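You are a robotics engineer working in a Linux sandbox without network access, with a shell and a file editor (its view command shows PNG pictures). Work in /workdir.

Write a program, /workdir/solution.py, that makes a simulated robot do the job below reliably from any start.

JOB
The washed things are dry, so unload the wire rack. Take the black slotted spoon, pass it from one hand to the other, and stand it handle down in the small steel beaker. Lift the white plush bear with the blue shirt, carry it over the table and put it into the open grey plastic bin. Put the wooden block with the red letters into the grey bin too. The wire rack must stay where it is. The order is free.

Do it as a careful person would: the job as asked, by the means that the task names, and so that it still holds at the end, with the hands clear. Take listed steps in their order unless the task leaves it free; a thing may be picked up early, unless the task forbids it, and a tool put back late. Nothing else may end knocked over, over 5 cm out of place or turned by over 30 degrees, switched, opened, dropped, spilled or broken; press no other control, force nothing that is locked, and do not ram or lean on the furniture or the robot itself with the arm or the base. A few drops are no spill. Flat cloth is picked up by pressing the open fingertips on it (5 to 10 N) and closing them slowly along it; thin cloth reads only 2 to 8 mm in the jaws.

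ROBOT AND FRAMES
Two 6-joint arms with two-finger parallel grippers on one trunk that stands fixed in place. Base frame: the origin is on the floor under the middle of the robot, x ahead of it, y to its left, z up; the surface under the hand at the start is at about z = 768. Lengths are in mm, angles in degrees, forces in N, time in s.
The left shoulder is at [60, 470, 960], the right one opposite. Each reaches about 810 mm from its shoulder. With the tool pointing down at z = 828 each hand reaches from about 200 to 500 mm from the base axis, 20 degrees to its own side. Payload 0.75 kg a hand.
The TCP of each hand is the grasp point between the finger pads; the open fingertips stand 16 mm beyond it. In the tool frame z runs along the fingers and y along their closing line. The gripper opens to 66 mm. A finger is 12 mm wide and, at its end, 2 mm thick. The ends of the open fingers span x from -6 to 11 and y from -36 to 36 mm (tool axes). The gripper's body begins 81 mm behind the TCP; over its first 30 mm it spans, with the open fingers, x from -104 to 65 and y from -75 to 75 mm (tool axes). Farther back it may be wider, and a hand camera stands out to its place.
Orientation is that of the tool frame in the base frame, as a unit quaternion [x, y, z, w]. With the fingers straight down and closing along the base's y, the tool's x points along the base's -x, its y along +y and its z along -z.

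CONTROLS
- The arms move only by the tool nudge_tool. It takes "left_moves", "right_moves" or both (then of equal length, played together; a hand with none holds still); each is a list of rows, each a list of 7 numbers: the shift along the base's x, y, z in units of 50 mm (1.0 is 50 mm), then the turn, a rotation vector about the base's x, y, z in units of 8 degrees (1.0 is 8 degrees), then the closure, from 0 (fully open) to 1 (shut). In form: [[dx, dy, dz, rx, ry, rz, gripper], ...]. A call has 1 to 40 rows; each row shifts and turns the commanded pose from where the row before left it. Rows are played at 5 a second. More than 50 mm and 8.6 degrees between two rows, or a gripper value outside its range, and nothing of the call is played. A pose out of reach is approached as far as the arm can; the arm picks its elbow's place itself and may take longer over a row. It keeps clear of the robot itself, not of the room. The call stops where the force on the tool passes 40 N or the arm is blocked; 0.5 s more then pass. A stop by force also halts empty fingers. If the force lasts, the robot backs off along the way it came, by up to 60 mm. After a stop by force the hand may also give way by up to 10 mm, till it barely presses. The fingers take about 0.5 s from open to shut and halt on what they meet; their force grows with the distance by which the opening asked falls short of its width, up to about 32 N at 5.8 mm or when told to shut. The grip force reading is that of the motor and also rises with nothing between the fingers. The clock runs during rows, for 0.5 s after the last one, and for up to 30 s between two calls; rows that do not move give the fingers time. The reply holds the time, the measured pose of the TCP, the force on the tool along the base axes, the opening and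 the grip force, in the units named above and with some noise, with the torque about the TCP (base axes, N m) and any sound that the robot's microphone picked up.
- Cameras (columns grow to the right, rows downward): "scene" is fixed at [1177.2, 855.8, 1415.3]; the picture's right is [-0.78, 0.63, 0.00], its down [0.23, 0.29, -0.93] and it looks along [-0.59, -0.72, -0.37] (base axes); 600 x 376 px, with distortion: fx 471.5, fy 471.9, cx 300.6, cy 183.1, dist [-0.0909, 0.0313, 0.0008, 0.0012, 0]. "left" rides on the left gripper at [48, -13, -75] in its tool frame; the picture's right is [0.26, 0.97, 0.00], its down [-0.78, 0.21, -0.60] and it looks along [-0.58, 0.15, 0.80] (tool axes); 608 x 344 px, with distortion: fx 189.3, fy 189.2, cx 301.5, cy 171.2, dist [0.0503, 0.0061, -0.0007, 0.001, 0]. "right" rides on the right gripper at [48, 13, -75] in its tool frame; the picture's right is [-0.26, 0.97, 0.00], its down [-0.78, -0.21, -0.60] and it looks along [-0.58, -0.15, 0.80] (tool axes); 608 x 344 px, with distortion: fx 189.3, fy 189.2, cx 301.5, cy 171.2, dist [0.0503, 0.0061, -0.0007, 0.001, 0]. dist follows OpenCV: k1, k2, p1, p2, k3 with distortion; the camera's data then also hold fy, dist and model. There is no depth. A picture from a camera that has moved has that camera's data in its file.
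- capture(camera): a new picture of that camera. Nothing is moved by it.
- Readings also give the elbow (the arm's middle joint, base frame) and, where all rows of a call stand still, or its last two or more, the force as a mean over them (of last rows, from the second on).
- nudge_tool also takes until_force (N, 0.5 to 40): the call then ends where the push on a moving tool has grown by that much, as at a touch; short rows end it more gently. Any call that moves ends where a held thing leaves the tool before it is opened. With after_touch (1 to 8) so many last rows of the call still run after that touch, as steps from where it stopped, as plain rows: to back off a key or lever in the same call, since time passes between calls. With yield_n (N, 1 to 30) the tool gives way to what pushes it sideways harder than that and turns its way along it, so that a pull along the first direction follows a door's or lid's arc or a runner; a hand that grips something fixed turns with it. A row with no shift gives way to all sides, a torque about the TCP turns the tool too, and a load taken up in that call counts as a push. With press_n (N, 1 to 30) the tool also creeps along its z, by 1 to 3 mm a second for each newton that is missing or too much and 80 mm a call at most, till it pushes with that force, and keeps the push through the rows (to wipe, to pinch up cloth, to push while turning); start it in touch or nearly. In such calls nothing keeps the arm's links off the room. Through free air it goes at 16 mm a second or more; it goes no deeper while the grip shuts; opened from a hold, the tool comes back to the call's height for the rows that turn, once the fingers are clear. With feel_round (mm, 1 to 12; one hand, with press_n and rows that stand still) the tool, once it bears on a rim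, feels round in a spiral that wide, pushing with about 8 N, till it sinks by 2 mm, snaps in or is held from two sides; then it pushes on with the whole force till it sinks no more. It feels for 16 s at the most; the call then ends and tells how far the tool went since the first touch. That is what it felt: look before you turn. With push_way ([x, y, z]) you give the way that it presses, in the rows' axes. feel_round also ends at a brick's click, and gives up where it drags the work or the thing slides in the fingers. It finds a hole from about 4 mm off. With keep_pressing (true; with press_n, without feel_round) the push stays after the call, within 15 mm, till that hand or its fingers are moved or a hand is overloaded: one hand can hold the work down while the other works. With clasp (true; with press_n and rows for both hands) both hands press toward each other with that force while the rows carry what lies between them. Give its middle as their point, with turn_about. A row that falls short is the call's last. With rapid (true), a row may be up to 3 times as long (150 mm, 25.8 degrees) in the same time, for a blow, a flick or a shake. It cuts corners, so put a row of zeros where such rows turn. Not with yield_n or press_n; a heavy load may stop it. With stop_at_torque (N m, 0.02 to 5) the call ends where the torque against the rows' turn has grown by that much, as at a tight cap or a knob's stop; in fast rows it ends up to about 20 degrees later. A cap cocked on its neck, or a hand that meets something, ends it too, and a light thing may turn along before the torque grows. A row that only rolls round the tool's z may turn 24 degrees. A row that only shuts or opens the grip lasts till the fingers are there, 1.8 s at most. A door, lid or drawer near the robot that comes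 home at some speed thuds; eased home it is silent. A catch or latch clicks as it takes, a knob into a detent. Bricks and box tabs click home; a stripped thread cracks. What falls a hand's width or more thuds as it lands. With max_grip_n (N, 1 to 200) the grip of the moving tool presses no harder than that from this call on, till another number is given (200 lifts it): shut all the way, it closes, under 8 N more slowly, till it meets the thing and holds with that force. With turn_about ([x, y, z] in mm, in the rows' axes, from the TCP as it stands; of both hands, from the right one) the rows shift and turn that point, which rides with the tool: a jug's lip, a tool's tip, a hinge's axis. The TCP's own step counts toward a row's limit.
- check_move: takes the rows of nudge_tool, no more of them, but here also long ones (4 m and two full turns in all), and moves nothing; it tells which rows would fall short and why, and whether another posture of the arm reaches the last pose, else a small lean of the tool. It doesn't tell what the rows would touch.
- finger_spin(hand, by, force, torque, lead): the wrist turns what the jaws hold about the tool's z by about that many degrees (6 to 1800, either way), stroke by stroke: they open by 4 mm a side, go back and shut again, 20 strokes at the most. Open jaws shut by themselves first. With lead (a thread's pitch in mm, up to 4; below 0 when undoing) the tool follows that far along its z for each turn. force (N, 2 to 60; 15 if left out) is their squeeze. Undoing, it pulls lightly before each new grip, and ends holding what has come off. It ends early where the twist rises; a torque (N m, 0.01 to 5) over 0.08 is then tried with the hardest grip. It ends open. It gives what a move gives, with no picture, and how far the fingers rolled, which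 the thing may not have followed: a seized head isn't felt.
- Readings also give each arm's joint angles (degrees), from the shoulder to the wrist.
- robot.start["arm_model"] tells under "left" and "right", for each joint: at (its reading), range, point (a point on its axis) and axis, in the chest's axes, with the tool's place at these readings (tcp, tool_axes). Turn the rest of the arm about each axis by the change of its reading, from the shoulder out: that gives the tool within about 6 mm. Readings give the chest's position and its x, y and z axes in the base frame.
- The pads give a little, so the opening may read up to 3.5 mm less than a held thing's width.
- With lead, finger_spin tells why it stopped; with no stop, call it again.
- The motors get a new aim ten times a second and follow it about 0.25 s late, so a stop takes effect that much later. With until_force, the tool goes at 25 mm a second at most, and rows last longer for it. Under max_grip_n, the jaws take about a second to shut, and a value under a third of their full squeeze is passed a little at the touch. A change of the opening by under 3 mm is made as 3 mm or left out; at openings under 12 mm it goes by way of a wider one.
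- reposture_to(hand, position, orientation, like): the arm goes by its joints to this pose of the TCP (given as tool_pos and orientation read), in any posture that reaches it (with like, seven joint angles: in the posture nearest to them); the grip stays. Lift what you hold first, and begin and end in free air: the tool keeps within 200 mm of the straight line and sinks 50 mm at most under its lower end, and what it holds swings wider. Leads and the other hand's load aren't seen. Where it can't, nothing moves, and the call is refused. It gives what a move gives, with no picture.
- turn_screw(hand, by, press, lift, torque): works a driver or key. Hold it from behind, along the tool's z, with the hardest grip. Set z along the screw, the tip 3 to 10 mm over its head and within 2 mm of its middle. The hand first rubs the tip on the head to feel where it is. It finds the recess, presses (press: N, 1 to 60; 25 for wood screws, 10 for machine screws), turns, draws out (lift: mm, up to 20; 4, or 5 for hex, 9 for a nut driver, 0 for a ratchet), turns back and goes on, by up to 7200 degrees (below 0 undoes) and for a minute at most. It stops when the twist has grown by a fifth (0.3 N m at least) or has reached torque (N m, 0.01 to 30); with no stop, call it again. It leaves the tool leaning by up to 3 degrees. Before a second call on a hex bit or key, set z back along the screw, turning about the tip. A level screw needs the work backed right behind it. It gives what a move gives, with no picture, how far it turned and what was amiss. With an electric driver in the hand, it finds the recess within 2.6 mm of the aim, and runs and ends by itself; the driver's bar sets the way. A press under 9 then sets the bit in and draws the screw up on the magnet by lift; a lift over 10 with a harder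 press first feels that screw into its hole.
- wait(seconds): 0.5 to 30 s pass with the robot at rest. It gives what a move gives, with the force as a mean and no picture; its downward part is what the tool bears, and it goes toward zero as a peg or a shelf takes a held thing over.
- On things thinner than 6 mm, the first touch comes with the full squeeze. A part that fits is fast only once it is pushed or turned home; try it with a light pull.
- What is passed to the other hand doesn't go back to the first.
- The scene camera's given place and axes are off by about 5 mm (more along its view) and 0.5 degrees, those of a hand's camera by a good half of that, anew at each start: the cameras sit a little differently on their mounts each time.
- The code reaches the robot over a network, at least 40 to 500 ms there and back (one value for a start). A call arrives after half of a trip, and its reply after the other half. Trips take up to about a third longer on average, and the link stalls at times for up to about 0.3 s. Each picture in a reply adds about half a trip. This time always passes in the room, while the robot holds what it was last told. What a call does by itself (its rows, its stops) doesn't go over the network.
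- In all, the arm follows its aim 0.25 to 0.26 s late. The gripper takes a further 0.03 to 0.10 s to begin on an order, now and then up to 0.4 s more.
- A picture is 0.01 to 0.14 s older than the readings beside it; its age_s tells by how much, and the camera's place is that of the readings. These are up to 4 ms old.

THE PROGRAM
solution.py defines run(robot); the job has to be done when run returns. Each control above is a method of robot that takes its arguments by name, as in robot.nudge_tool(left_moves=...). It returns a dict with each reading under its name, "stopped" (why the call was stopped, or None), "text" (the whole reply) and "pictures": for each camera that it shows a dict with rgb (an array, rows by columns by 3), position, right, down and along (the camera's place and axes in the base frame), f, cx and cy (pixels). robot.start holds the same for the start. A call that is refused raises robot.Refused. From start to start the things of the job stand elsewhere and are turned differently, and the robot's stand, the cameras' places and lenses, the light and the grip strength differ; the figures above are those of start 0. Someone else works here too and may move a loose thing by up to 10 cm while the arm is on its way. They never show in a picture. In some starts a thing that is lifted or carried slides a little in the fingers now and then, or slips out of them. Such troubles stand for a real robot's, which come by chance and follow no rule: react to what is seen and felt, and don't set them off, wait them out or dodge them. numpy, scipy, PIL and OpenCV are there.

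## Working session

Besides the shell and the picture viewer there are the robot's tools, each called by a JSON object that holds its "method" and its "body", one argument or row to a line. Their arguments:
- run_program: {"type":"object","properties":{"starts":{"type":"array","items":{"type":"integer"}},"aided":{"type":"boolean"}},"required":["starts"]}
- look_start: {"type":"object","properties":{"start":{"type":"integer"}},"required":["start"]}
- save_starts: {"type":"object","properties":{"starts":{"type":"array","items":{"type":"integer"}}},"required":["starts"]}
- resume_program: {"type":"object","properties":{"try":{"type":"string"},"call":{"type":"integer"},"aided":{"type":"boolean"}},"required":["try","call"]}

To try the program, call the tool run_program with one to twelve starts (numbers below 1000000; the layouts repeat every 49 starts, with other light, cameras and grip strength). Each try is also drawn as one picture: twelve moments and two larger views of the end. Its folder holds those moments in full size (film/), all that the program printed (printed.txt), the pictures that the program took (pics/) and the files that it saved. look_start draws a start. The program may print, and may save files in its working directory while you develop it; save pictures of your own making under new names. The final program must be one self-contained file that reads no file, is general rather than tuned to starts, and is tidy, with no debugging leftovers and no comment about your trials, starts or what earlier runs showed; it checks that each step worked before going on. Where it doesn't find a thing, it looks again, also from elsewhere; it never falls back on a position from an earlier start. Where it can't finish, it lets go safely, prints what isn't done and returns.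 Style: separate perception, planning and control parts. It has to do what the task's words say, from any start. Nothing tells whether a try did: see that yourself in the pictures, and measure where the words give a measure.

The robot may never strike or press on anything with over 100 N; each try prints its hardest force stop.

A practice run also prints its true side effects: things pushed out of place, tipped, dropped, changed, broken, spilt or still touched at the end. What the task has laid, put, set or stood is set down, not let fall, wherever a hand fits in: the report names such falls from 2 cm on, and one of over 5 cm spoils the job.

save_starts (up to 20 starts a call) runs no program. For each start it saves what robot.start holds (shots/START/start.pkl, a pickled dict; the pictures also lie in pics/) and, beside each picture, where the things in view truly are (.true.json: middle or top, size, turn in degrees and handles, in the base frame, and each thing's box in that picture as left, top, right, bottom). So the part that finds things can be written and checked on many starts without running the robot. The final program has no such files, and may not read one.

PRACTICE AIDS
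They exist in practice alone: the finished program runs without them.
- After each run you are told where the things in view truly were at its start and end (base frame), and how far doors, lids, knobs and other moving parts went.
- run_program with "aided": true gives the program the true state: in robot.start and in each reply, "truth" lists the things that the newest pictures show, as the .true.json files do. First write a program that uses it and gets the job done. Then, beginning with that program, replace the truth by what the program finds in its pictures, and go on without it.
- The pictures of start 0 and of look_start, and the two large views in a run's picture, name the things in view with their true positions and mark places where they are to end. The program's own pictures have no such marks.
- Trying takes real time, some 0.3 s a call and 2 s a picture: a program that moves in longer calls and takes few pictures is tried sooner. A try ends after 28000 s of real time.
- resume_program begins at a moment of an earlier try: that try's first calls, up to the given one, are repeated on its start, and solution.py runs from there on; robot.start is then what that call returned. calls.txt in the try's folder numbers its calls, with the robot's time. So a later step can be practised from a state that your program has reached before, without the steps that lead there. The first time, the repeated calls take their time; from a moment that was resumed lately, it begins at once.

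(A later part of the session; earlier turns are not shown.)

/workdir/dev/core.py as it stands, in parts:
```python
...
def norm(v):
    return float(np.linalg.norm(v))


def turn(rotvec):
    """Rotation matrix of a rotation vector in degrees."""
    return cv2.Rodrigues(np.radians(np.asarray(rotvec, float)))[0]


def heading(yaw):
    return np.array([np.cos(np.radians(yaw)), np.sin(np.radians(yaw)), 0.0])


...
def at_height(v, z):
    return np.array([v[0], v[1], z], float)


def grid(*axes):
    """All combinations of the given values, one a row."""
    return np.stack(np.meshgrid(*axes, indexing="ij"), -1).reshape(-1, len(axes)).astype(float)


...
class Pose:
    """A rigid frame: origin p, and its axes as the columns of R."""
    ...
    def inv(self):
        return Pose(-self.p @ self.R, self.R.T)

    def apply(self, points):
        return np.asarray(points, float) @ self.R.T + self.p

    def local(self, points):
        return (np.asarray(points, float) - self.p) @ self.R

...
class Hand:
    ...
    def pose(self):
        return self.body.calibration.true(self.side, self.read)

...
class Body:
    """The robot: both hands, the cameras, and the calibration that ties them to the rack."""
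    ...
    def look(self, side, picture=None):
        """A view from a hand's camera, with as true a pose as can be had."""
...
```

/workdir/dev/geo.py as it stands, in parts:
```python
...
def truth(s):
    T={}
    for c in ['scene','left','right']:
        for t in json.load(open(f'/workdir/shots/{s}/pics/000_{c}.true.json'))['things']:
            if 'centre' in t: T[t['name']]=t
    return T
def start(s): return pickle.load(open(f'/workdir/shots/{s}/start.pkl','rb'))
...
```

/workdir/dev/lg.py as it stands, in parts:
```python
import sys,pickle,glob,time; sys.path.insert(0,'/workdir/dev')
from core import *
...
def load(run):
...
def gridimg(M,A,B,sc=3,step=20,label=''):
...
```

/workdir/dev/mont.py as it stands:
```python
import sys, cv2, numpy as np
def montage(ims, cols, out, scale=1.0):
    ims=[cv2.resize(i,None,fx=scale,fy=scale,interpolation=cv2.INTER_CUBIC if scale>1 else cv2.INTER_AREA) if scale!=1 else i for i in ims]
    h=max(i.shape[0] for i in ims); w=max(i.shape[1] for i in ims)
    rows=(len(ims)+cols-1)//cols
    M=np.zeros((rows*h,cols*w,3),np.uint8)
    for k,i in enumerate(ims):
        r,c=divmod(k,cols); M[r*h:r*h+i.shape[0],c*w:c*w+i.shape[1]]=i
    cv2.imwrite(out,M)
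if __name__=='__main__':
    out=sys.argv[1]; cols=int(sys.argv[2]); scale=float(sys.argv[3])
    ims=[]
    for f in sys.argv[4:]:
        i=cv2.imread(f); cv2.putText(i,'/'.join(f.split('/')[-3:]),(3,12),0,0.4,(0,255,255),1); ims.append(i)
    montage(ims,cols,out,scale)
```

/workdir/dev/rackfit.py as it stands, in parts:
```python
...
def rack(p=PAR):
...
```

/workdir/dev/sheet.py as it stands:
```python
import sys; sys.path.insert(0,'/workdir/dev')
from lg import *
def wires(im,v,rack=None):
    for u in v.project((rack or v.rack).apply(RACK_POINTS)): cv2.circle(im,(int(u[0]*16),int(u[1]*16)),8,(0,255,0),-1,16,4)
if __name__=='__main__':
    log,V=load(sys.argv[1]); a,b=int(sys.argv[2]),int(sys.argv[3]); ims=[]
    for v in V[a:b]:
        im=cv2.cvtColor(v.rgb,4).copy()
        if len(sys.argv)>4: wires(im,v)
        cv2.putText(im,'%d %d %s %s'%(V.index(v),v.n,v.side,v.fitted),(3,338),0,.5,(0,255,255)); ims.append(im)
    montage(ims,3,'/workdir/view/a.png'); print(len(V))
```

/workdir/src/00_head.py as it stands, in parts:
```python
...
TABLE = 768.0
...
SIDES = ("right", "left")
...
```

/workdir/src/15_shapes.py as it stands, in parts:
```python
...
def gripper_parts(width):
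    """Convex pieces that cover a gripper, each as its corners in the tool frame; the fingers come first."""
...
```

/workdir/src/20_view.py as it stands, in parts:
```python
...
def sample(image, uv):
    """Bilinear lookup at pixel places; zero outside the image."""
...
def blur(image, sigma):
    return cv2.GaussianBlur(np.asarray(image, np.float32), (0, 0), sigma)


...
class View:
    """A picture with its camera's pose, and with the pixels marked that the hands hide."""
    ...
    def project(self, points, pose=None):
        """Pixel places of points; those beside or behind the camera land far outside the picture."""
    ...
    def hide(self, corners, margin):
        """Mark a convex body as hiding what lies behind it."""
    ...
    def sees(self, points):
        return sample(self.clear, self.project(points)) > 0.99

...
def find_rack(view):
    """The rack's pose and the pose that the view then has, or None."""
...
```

View /workdir/view/a.png

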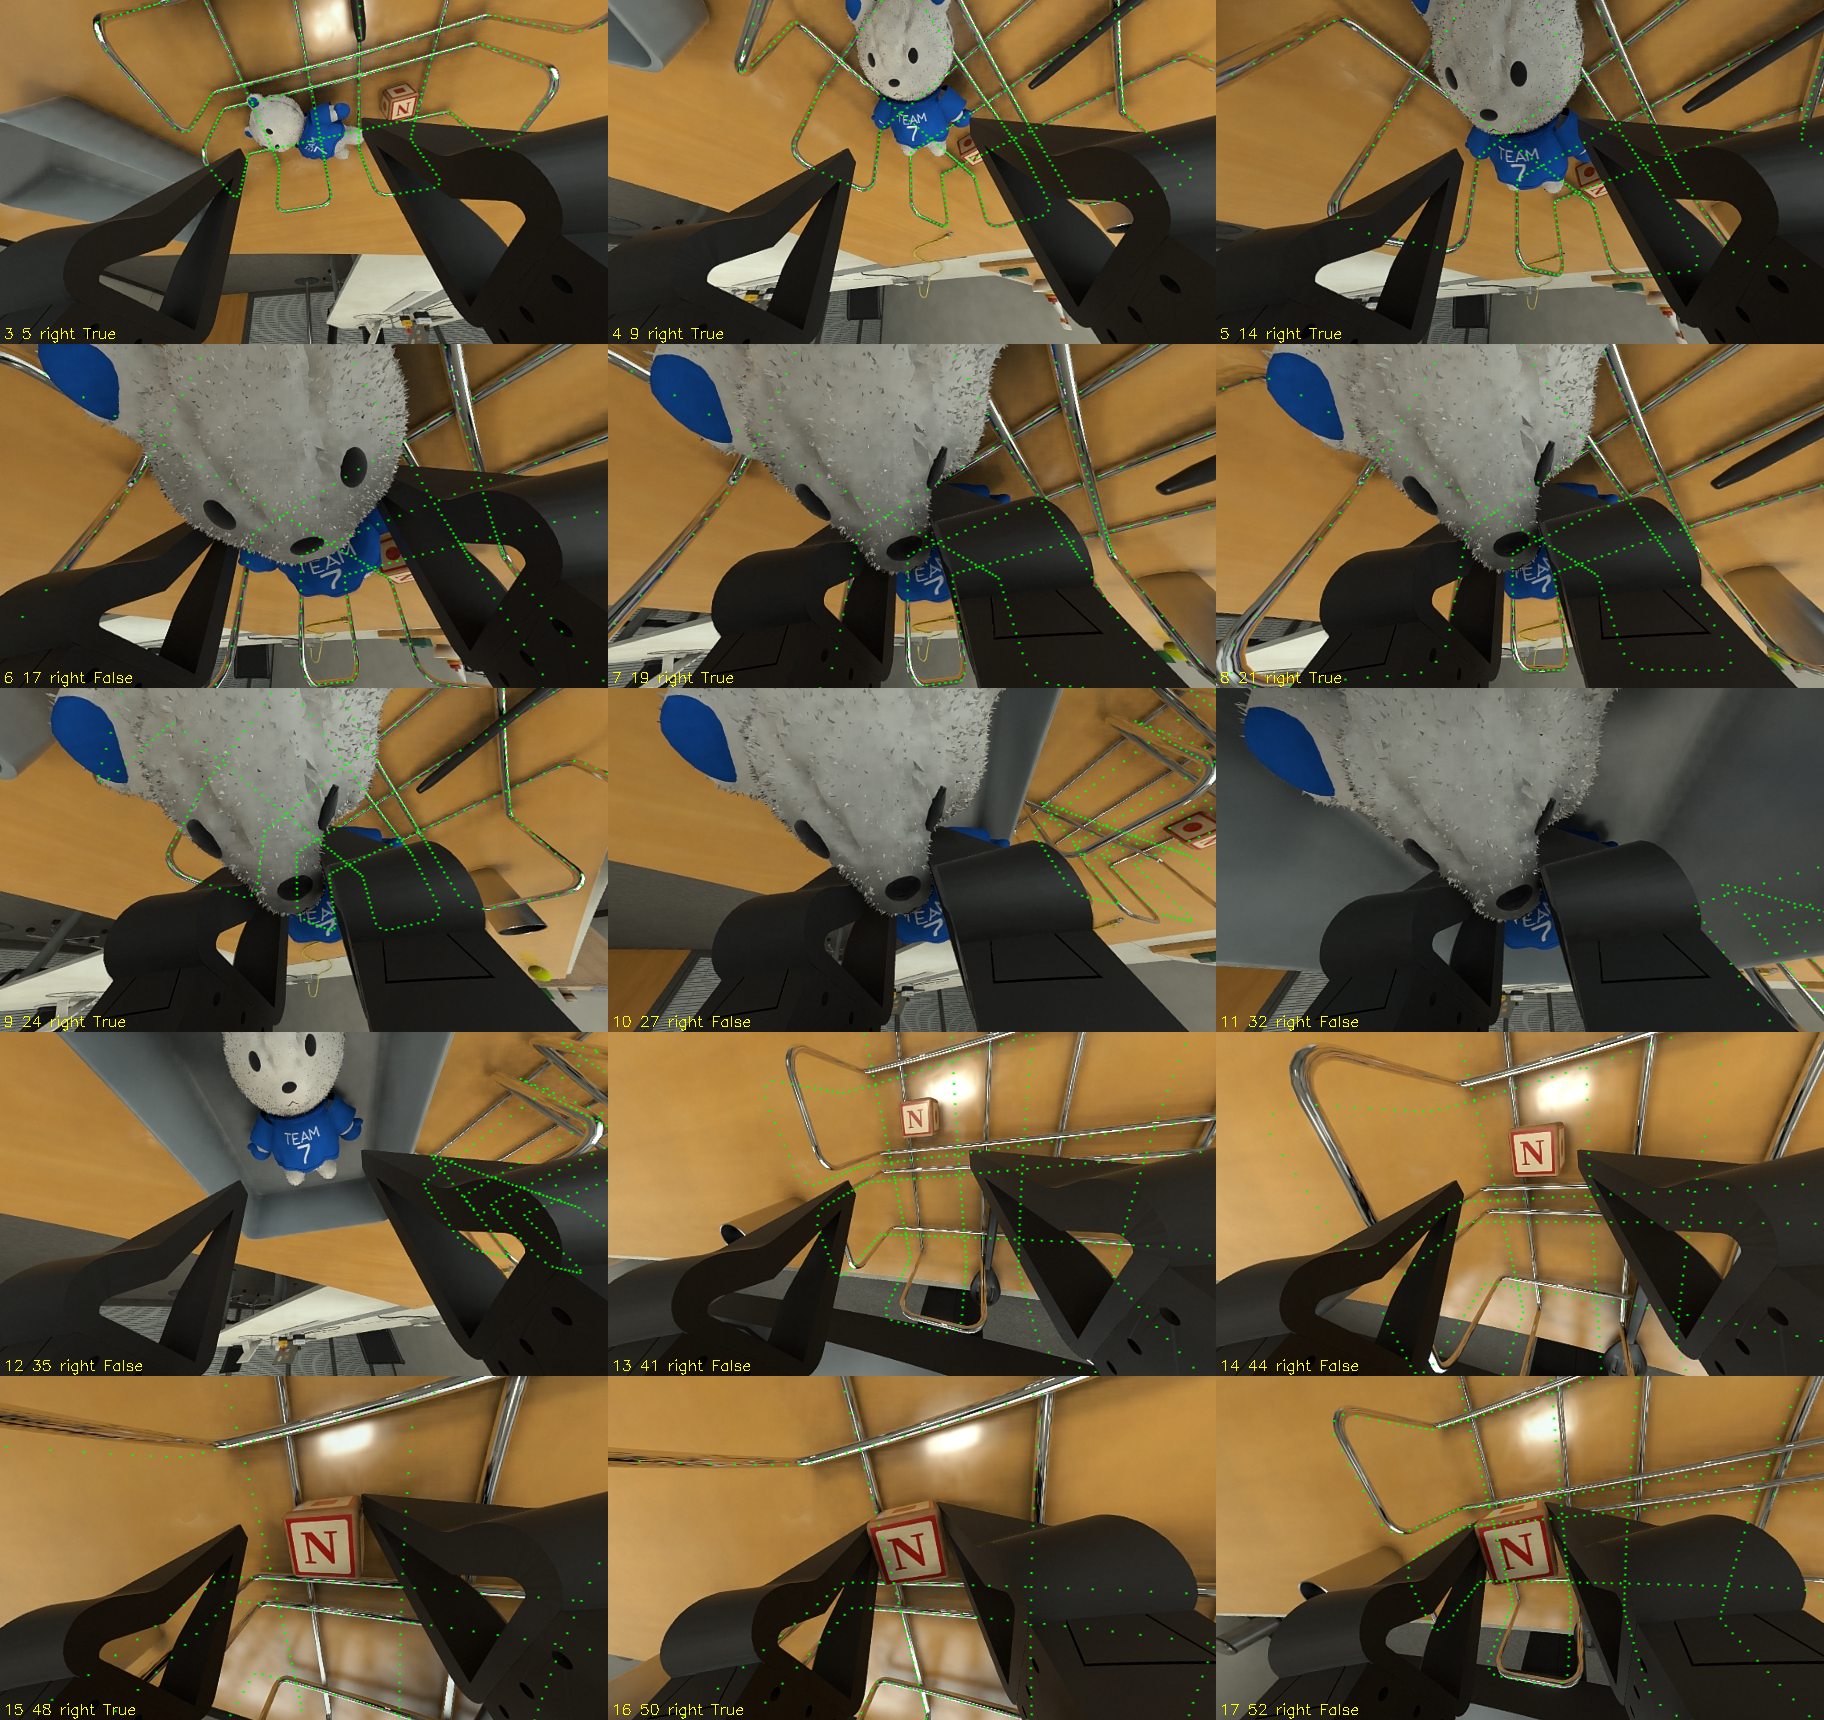

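```bash
cd /workdir && python dev/sheet.py 007_start0 18 30
```

```text
32
```

View /workdir/view/a.png

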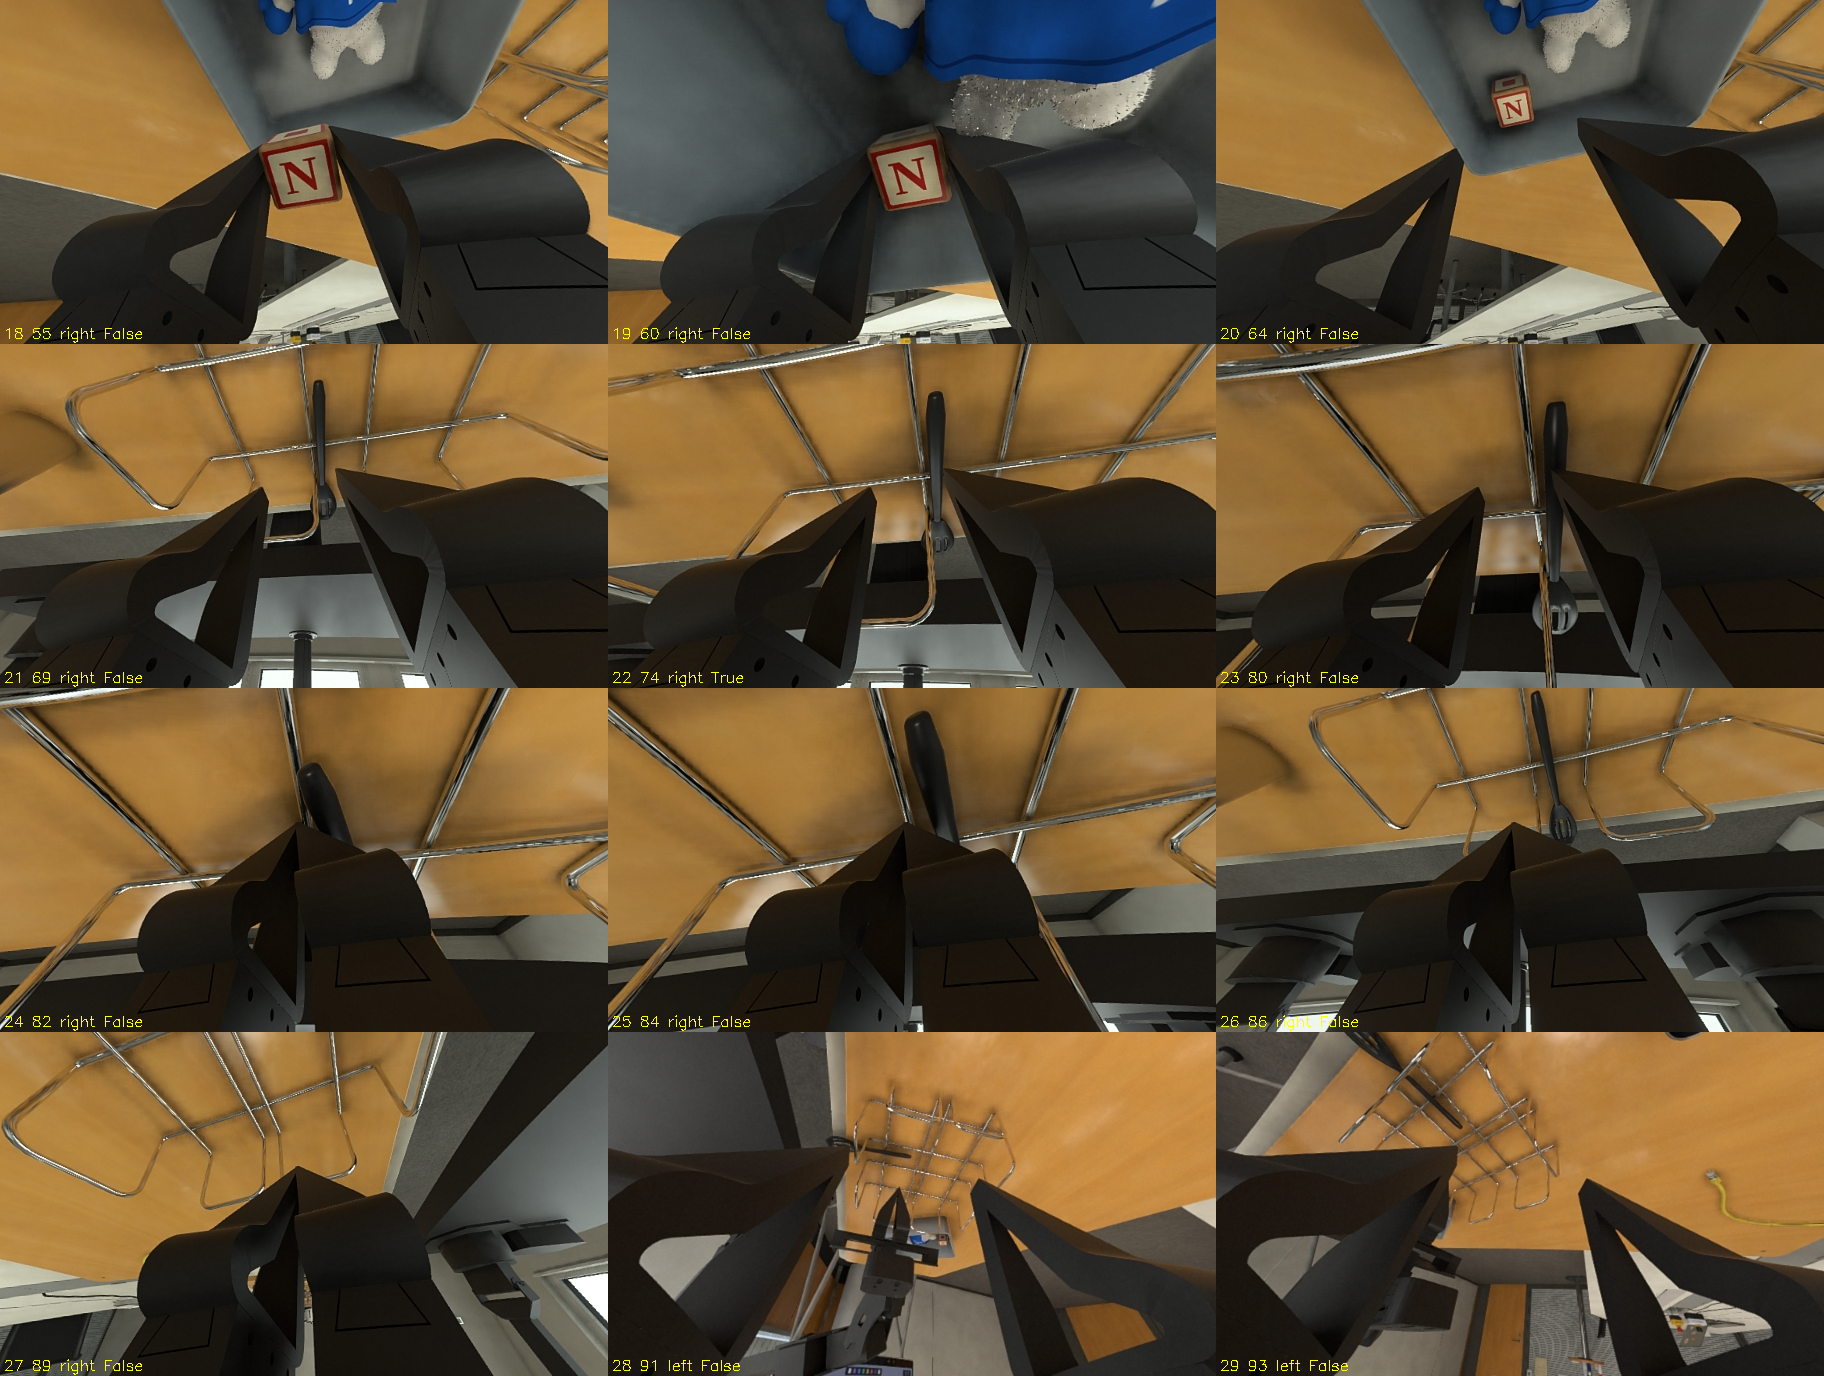

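```bash
cd /workdir && cat > dev/mkset.py <<'E'
import sys; sys.path.insert(0,'/workdir/dev')
from lg import *
import geo
class Fake:
    def __init__(s,st): s.start=st
out=[]
for s in range(60):
    st=geo.start(s); T=geo.truth(s); b=Body(Fake(st))
    sv=View(st['pictures']['scene']); b.rack,sv.pose=find_rack(sv)
    W=b.rack@Pose(at_height(T['wire rack']['centre'],TABLE),turn([0,0,T['wire rack']['yaw']+90])).inv()
    vs={'scene':sv}
    for h in SIDES: vs[h]=b.look(h,st['pictures'][h])
    for h,v in vs.items():
        out.append(dict(s=s,side=h,pic=st['pictures'][h],pose=(v.pose.p,v.pose.R),fitted=getattr(v,'fitted',True),rack=(b.rack.p,b.rack.R),W=(W.p,W.R),T=T,hands={k:(x.pose.p,x.pose.R,x.width) for k,x in b.hands.items()}))
pickle.dump(out,open('/workdir/dev/set0.pkl','wb'))
print(sum(o['fitted'] for o in out),len(out))
E
time python dev/mkset.py
python - <<'E'
import sys; sys.path.insert(0,'/workdir/dev')
from lg import *
S=pickle.load(open('/workdir/dev/set0.pkl','rb'))
ims=[]
for o in S:
    if o['side']=='scene' and o['s']<48:
        v=View(o['pic'],Pose(*o['pose'])); c=v.project(Pose(*o['rack']).apply([0,-60,30])).astype(int)
        im=cv2.getRectSubPix(cv2.cvtColor(v.rgb,4),(300,130),(float(c[0]),float(c[1]))); cv2.putText(im,str(o['s']),(3,12),0,.4,(0,255,255)); ims.append(im)
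montage(ims,6,'/workdir/view/a.png')
E
```

```text
180 180
real	1m2.791s
user	1m11.515s
sys	0m1.898s
```

View /workdir/view/a.png

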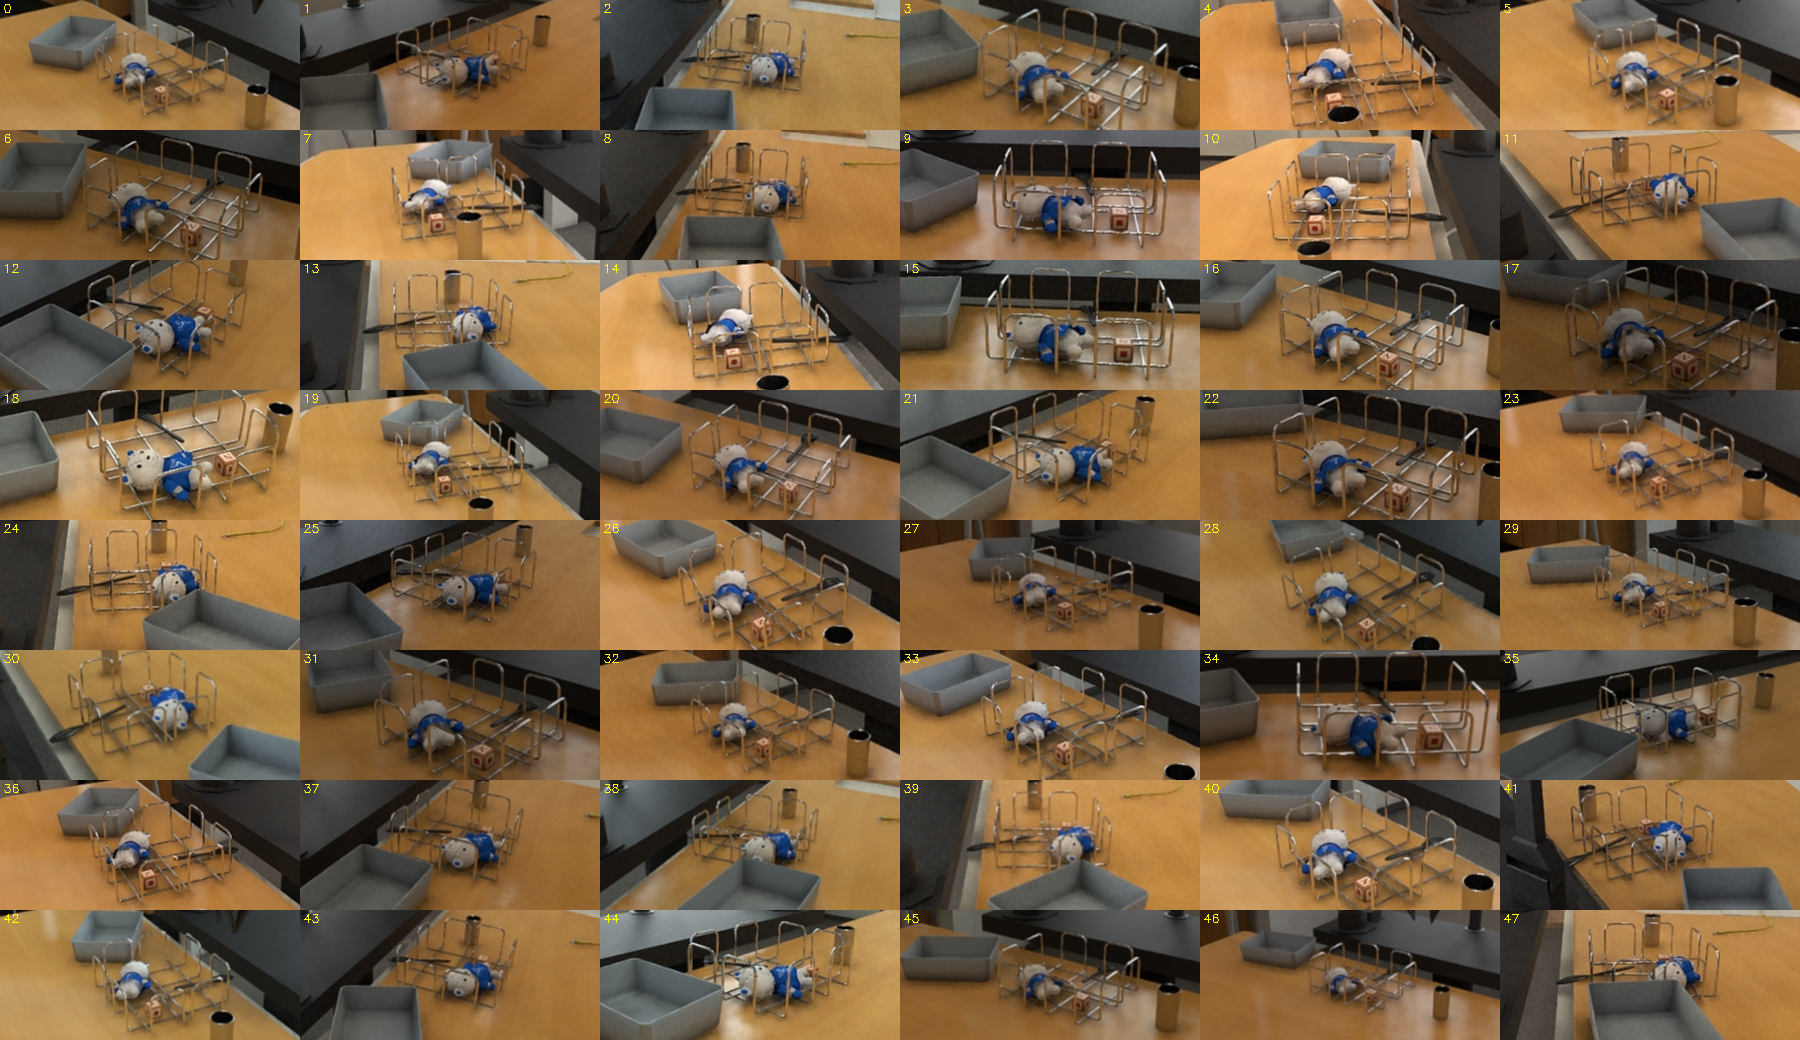

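```bash
cd /workdir && cat > dev/ds.py <<'E'
import sys; sys.path.insert(0,'/workdir/dev')
from lg import *
def set0():
    out=[]
    for o in pickle.load(open('/workdir/dev/set0.pkl','rb')):
        v=View(o['pic'],Pose(*o['pose'])); v.side=o['side']; v.s=o['s']; v.rack=Pose(*o['rack']); v.W=Pose(*o['W']); v.T=o['T']; v.name='%d%s'%(v.s,v.side[0])
        for h,(p,R,w) in o['hands'].items():
            for part in gripper_parts(w)[:2 if h==v.side else 9]: v.hide(Pose(p,R).apply(part),3)
        out.append(v)
    return out
E
python - <<'E'
import sys; sys.path.insert(0,'/workdir/dev')
from ds import *
np.set_printoptions(precision=2)
S=set0(); D={}
for v in S:
    L=np.log(blur(v.rgb,.7)+8)
    pts=v.rack.apply(grid(np.arange(-120,250,15),np.arange(-250,300,15),[0])); m=v.sees(pts); c=sample(L,v.project(pts[m])); 
    ref=np.median(c[c[:,2]-c[:,0]<-.45],0)
    def add(n,P):
        P=np.atleast_2d(P); m=v.sees(P)
        if m.all():
            c=np.median(sample(L,v.project(P)),0); D.setdefault((n,v.side=='scene'),[]).append([c[2]-c[0],c[1]-c[0],c[0]-ref[0],c[2]-ref[2],(c[2]-c[0])/(ref[2]-ref[0])])
    D.setdefault(('ref',v.side=='scene'),[]).append([ref[2]-ref[0],ref[1]-ref[0],np.exp(ref[0]),np.exp(ref[2]),0])
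    j=grid([-1,0,1],[-1,0,1],[0])
    add('head',v.rack.apply([40,-88,45]+j*12)); add('shirt',v.rack.apply([72,-35,42]+j*10)); add('spoon',v.rack.apply([[-85,24,14],[-65,25.4,18],[-45,27,21]]))
    if 'steel beaker' in v.T: add('mouth',v.W.apply(at_height(v.T['steel beaker']['centre'],868)+j*8)); add('body',v.W.apply(at_height(v.T['steel beaker']['centre'],790)+j*8))
    if 'grey toy bin' in v.T:
        for k in range(4): add('bin',v.W.apply(at_height(v.T['grey toy bin']['centre'],843)+60*heading(90*k)+j*8))
    for p in pts[::40]:
        if abs(v.rack.local(p)[1]+60)>120 or v.rack.local(p)[0]>170: add('table',p+j*5)
for k in sorted(D):
    a=np.array(D[k]); print(k,len(a),' | '.join(str(np.percentile(a[:,i],[2,15,50,85,98])) for i in range(5)))
E
```

```text
('bin', False) 104 [-0.14 -0.08 -0.02  0.02  0.07] | [-0.04 -0.02  0.01  0.03  0.08] | [-0.8  -0.68 -0.46 -0.38 -0.26] | [0.11 0.24 0.44 0.54 0.62] | [-0.08 -0.02  0.02  0.08  0.14]
('bin', True) 184 [-0.17 -0.09 -0.02  0.05  0.12] | [-0.06 -0.02  0.01  0.04  0.09] | [-0.97 -0.77 -0.61 -0.5  -0.39] | [-0.14  0.03  0.24  0.37  0.48] | [-0.16 -0.05  0.02  0.1   0.22]
('body', False) 59 [-1.1  -1.07 -0.99 -0.94 -0.78] | [-0.39 -0.37 -0.34 -0.31 -0.29] | [-0.34 -0.32 -0.29 -0.23 -0.18] | [-0.43 -0.38 -0.34 -0.29 -0.24] | [0.91 1.03 1.07 1.1  1.12]
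('body', True) 60 [-1.11 -1.07 -0.99 -0.87 -0.68] | [-0.41 -0.37 -0.34 -0.31 -0.25] | [-0.46 -0.35 -0.27 -0.21 -0.17] | [-0.68 -0.45 -0.36 -0.3  -0.15] | [0.78 0.99 1.12 1.22 1.54]
('head', False) 41 [-0.21 -0.15 -0.11 -0.06 -0.03] | [-0.09 -0.06 -0.04 -0.02  0.  ] | [0.08 0.13 0.16 0.19 0.23] | [0.89 0.95 0.98 1.01 1.05] | [0.03 0.07 0.12 0.16 0.2 ]
('head', True) 60 [-0.33 -0.21 -0.16 -0.09  0.03] | [-0.16 -0.1  -0.07 -0.04 -0.  ] | [-0.12 -0.04  0.    0.05  0.09] | [0.44 0.63 0.71 0.8  0.85] | [-0.04  0.1   0.18  0.25  0.4 ]
('mouth', False) 31 [-0.24 -0.16 -0.08 -0.01  0.05] | [-0.11 -0.08 -0.02  0.01  0.03] | [-1.97 -1.82 -1.57 -1.51 -1.38] | [-1.11 -0.94 -0.72 -0.64 -0.57] | [-0.06  0.01  0.09  0.16  0.24]
('mouth', True) 60 [-0.75 -0.5  -0.17 -0.04  0.01] | [-0.35 -0.21 -0.08 -0.02  0.02] | [-2.6  -2.51 -2.28 -1.34 -0.73] | [-1.9  -1.77 -1.49 -0.99 -0.31] | [-0.01  0.05  0.2   0.6   0.77]
('ref', False) 120 [-1.05 -0.99 -0.94 -0.88 -0.85] | [-0.38 -0.34 -0.31 -0.29 -0.27] | [149.88 163.24 183.52 205.2  225.88] | [57.96 64.33 71.22 81.16 87.29] | [0. 0. 0. 0. 0.]
('ref', True) 60 [-0.97 -0.93 -0.87 -0.81 -0.67] | [-0.37 -0.34 -0.31 -0.28 -0.25] | [123.33 141.56 166.29 188.43 211.85] | [50.41 58.17 69.85 80.52 91.  ] | [0. 0. 0. 0. 0.]
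('shirt', False) 19 [0.57 0.81 1.58 1.61 1.69] | [0.25 0.33 0.92 0.99 1.03] | [-1.76 -1.7  -1.58 -0.96 -0.64] | [0.77 0.82 0.84 0.86 0.9 ] | [-1.88 -1.83 -1.69 -0.86 -0.61]
('shirt', True) 60 [-0.26 -0.14  0.09  0.97  1.57] | [-0.17 -0.09 -0.01  0.46  0.96] | [-1.96 -1.28 -0.37 -0.14  0.  ] | [0.13 0.34 0.57 0.69 0.85] | [-1.91 -1.   -0.1   0.16  0.27]
('spoon', False) 83 [-0.24 -0.2  -0.15 -0.08 -0.03] | [-0.13 -0.1  -0.07 -0.04 -0.02] | [-1.17 -1.09 -0.94 -0.85 -0.77] | [-0.36 -0.3  -0.13 -0.04  0.03] | [0.03 0.09 0.15 0.2  0.24]
('spoon', True) 60 [-0.8  -0.59 -0.31 -0.1  -0.01] | [-0.35 -0.28 -0.14 -0.04  0.  ] | [-1.19 -1.02 -0.83 -0.66 -0.35] | [-0.89 -0.67 -0.29  0.1   0.33] | [0.02 0.12 0.34 0.68 0.86]
('table', False) 990 [-1.09 -1.01 -0.91 -0.76 -0.38] | [-0.38 -0.35 -0.31 -0.27 -0.15] | [-0.46 -0.3   0.01  0.09  0.14] | [-0.4  -0.16  0.01  0.12  0.27] | [0.4  0.82 0.98 1.05 1.11]
('table', True) 825 [-1.07 -0.96 -0.82 -0.43  0.07] | [-0.39 -0.34 -0.29 -0.19  0.05] | [-0.84 -0.28  0.03  0.12  0.21] | [-0.41 -0.12  0.05  0.29  0.69] | [-0.08  0.52  0.94  1.09  1.21]
```

```bash
cd /workdir && python - <<'E'
import sys; sys.path.insert(0,'/workdir/dev')
from ds import *
ims=[]
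log,V=load('006_start36'); log7,V7=load('007_start0')
F=pickle.load(open('/workdir/dev/fits.pkl','rb'))
for v in V[2:15]+V7[2:6]:
    c=v.rack.apply([60,80,17])
    if not v.sees(c): continue
    u=v.project(c); d=norm(c-v.pose.p); r=int(189*45/d)+4
    im=cv2.getRectSubPix(cv2.cvtColor(v.rgb,4),(2*r,2*r),(float(u[0]),float(u[1]))); ims.append(cv2.resize(im,(200,200),interpolation=cv2.INTER_CUBIC))
for k,(x,y) in ((14,(320,117)),(15,(322,160)),(18,(302,167)),(20,(298,100))):
    ims.append(cv2.resize(cv2.getRectSubPix(cv2.cvtColor(V7[k].rgb,4),(100,100),(x,y)),(200,200),interpolation=cv2.INTER_CUBIC))
montage(ims,8,'/workdir/view/b.png')
# spoon, rectified on its own surface
ims=[]
for v in V[:16]+V7[:6]:
    A=np.arange(-25,25,.5); B=np.arange(-10,225,.5)
    s=grid(A,B); along=s[:,1]; x=-28-along*.985; y=29-along*.1+s[:,0]; z=np.interp(x,[-240,-145,-35,0],[1,5,22.6,28])
    P=v.rack.apply(np.c_[x,y,z]); 
    if v.sees(P).mean()>.9 and norm(v.pose.p-P.mean(0))<380:
        im=sample(v.rgb,v.project(P)).reshape(len(A),len(B),3)[...,::-1]/255.
        ims.append(gridimg(im**.7,A,B,1.6,20,str(v.n)))
montage(ims,2,'/workdir/view/c.png')
a=cv2.imread('/workdir/view/b.png'); b=cv2.imread('/workdir/view/c.png'); W=max(a.shape[1],b.shape[1])
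cv2.imwrite('/workdir/view/a.png',np.vstack([np.pad(i,((0,0),(0,W-i.shape[1]),(0,0))) for i in (a,b)]))
E
```

```text
(no output)
```

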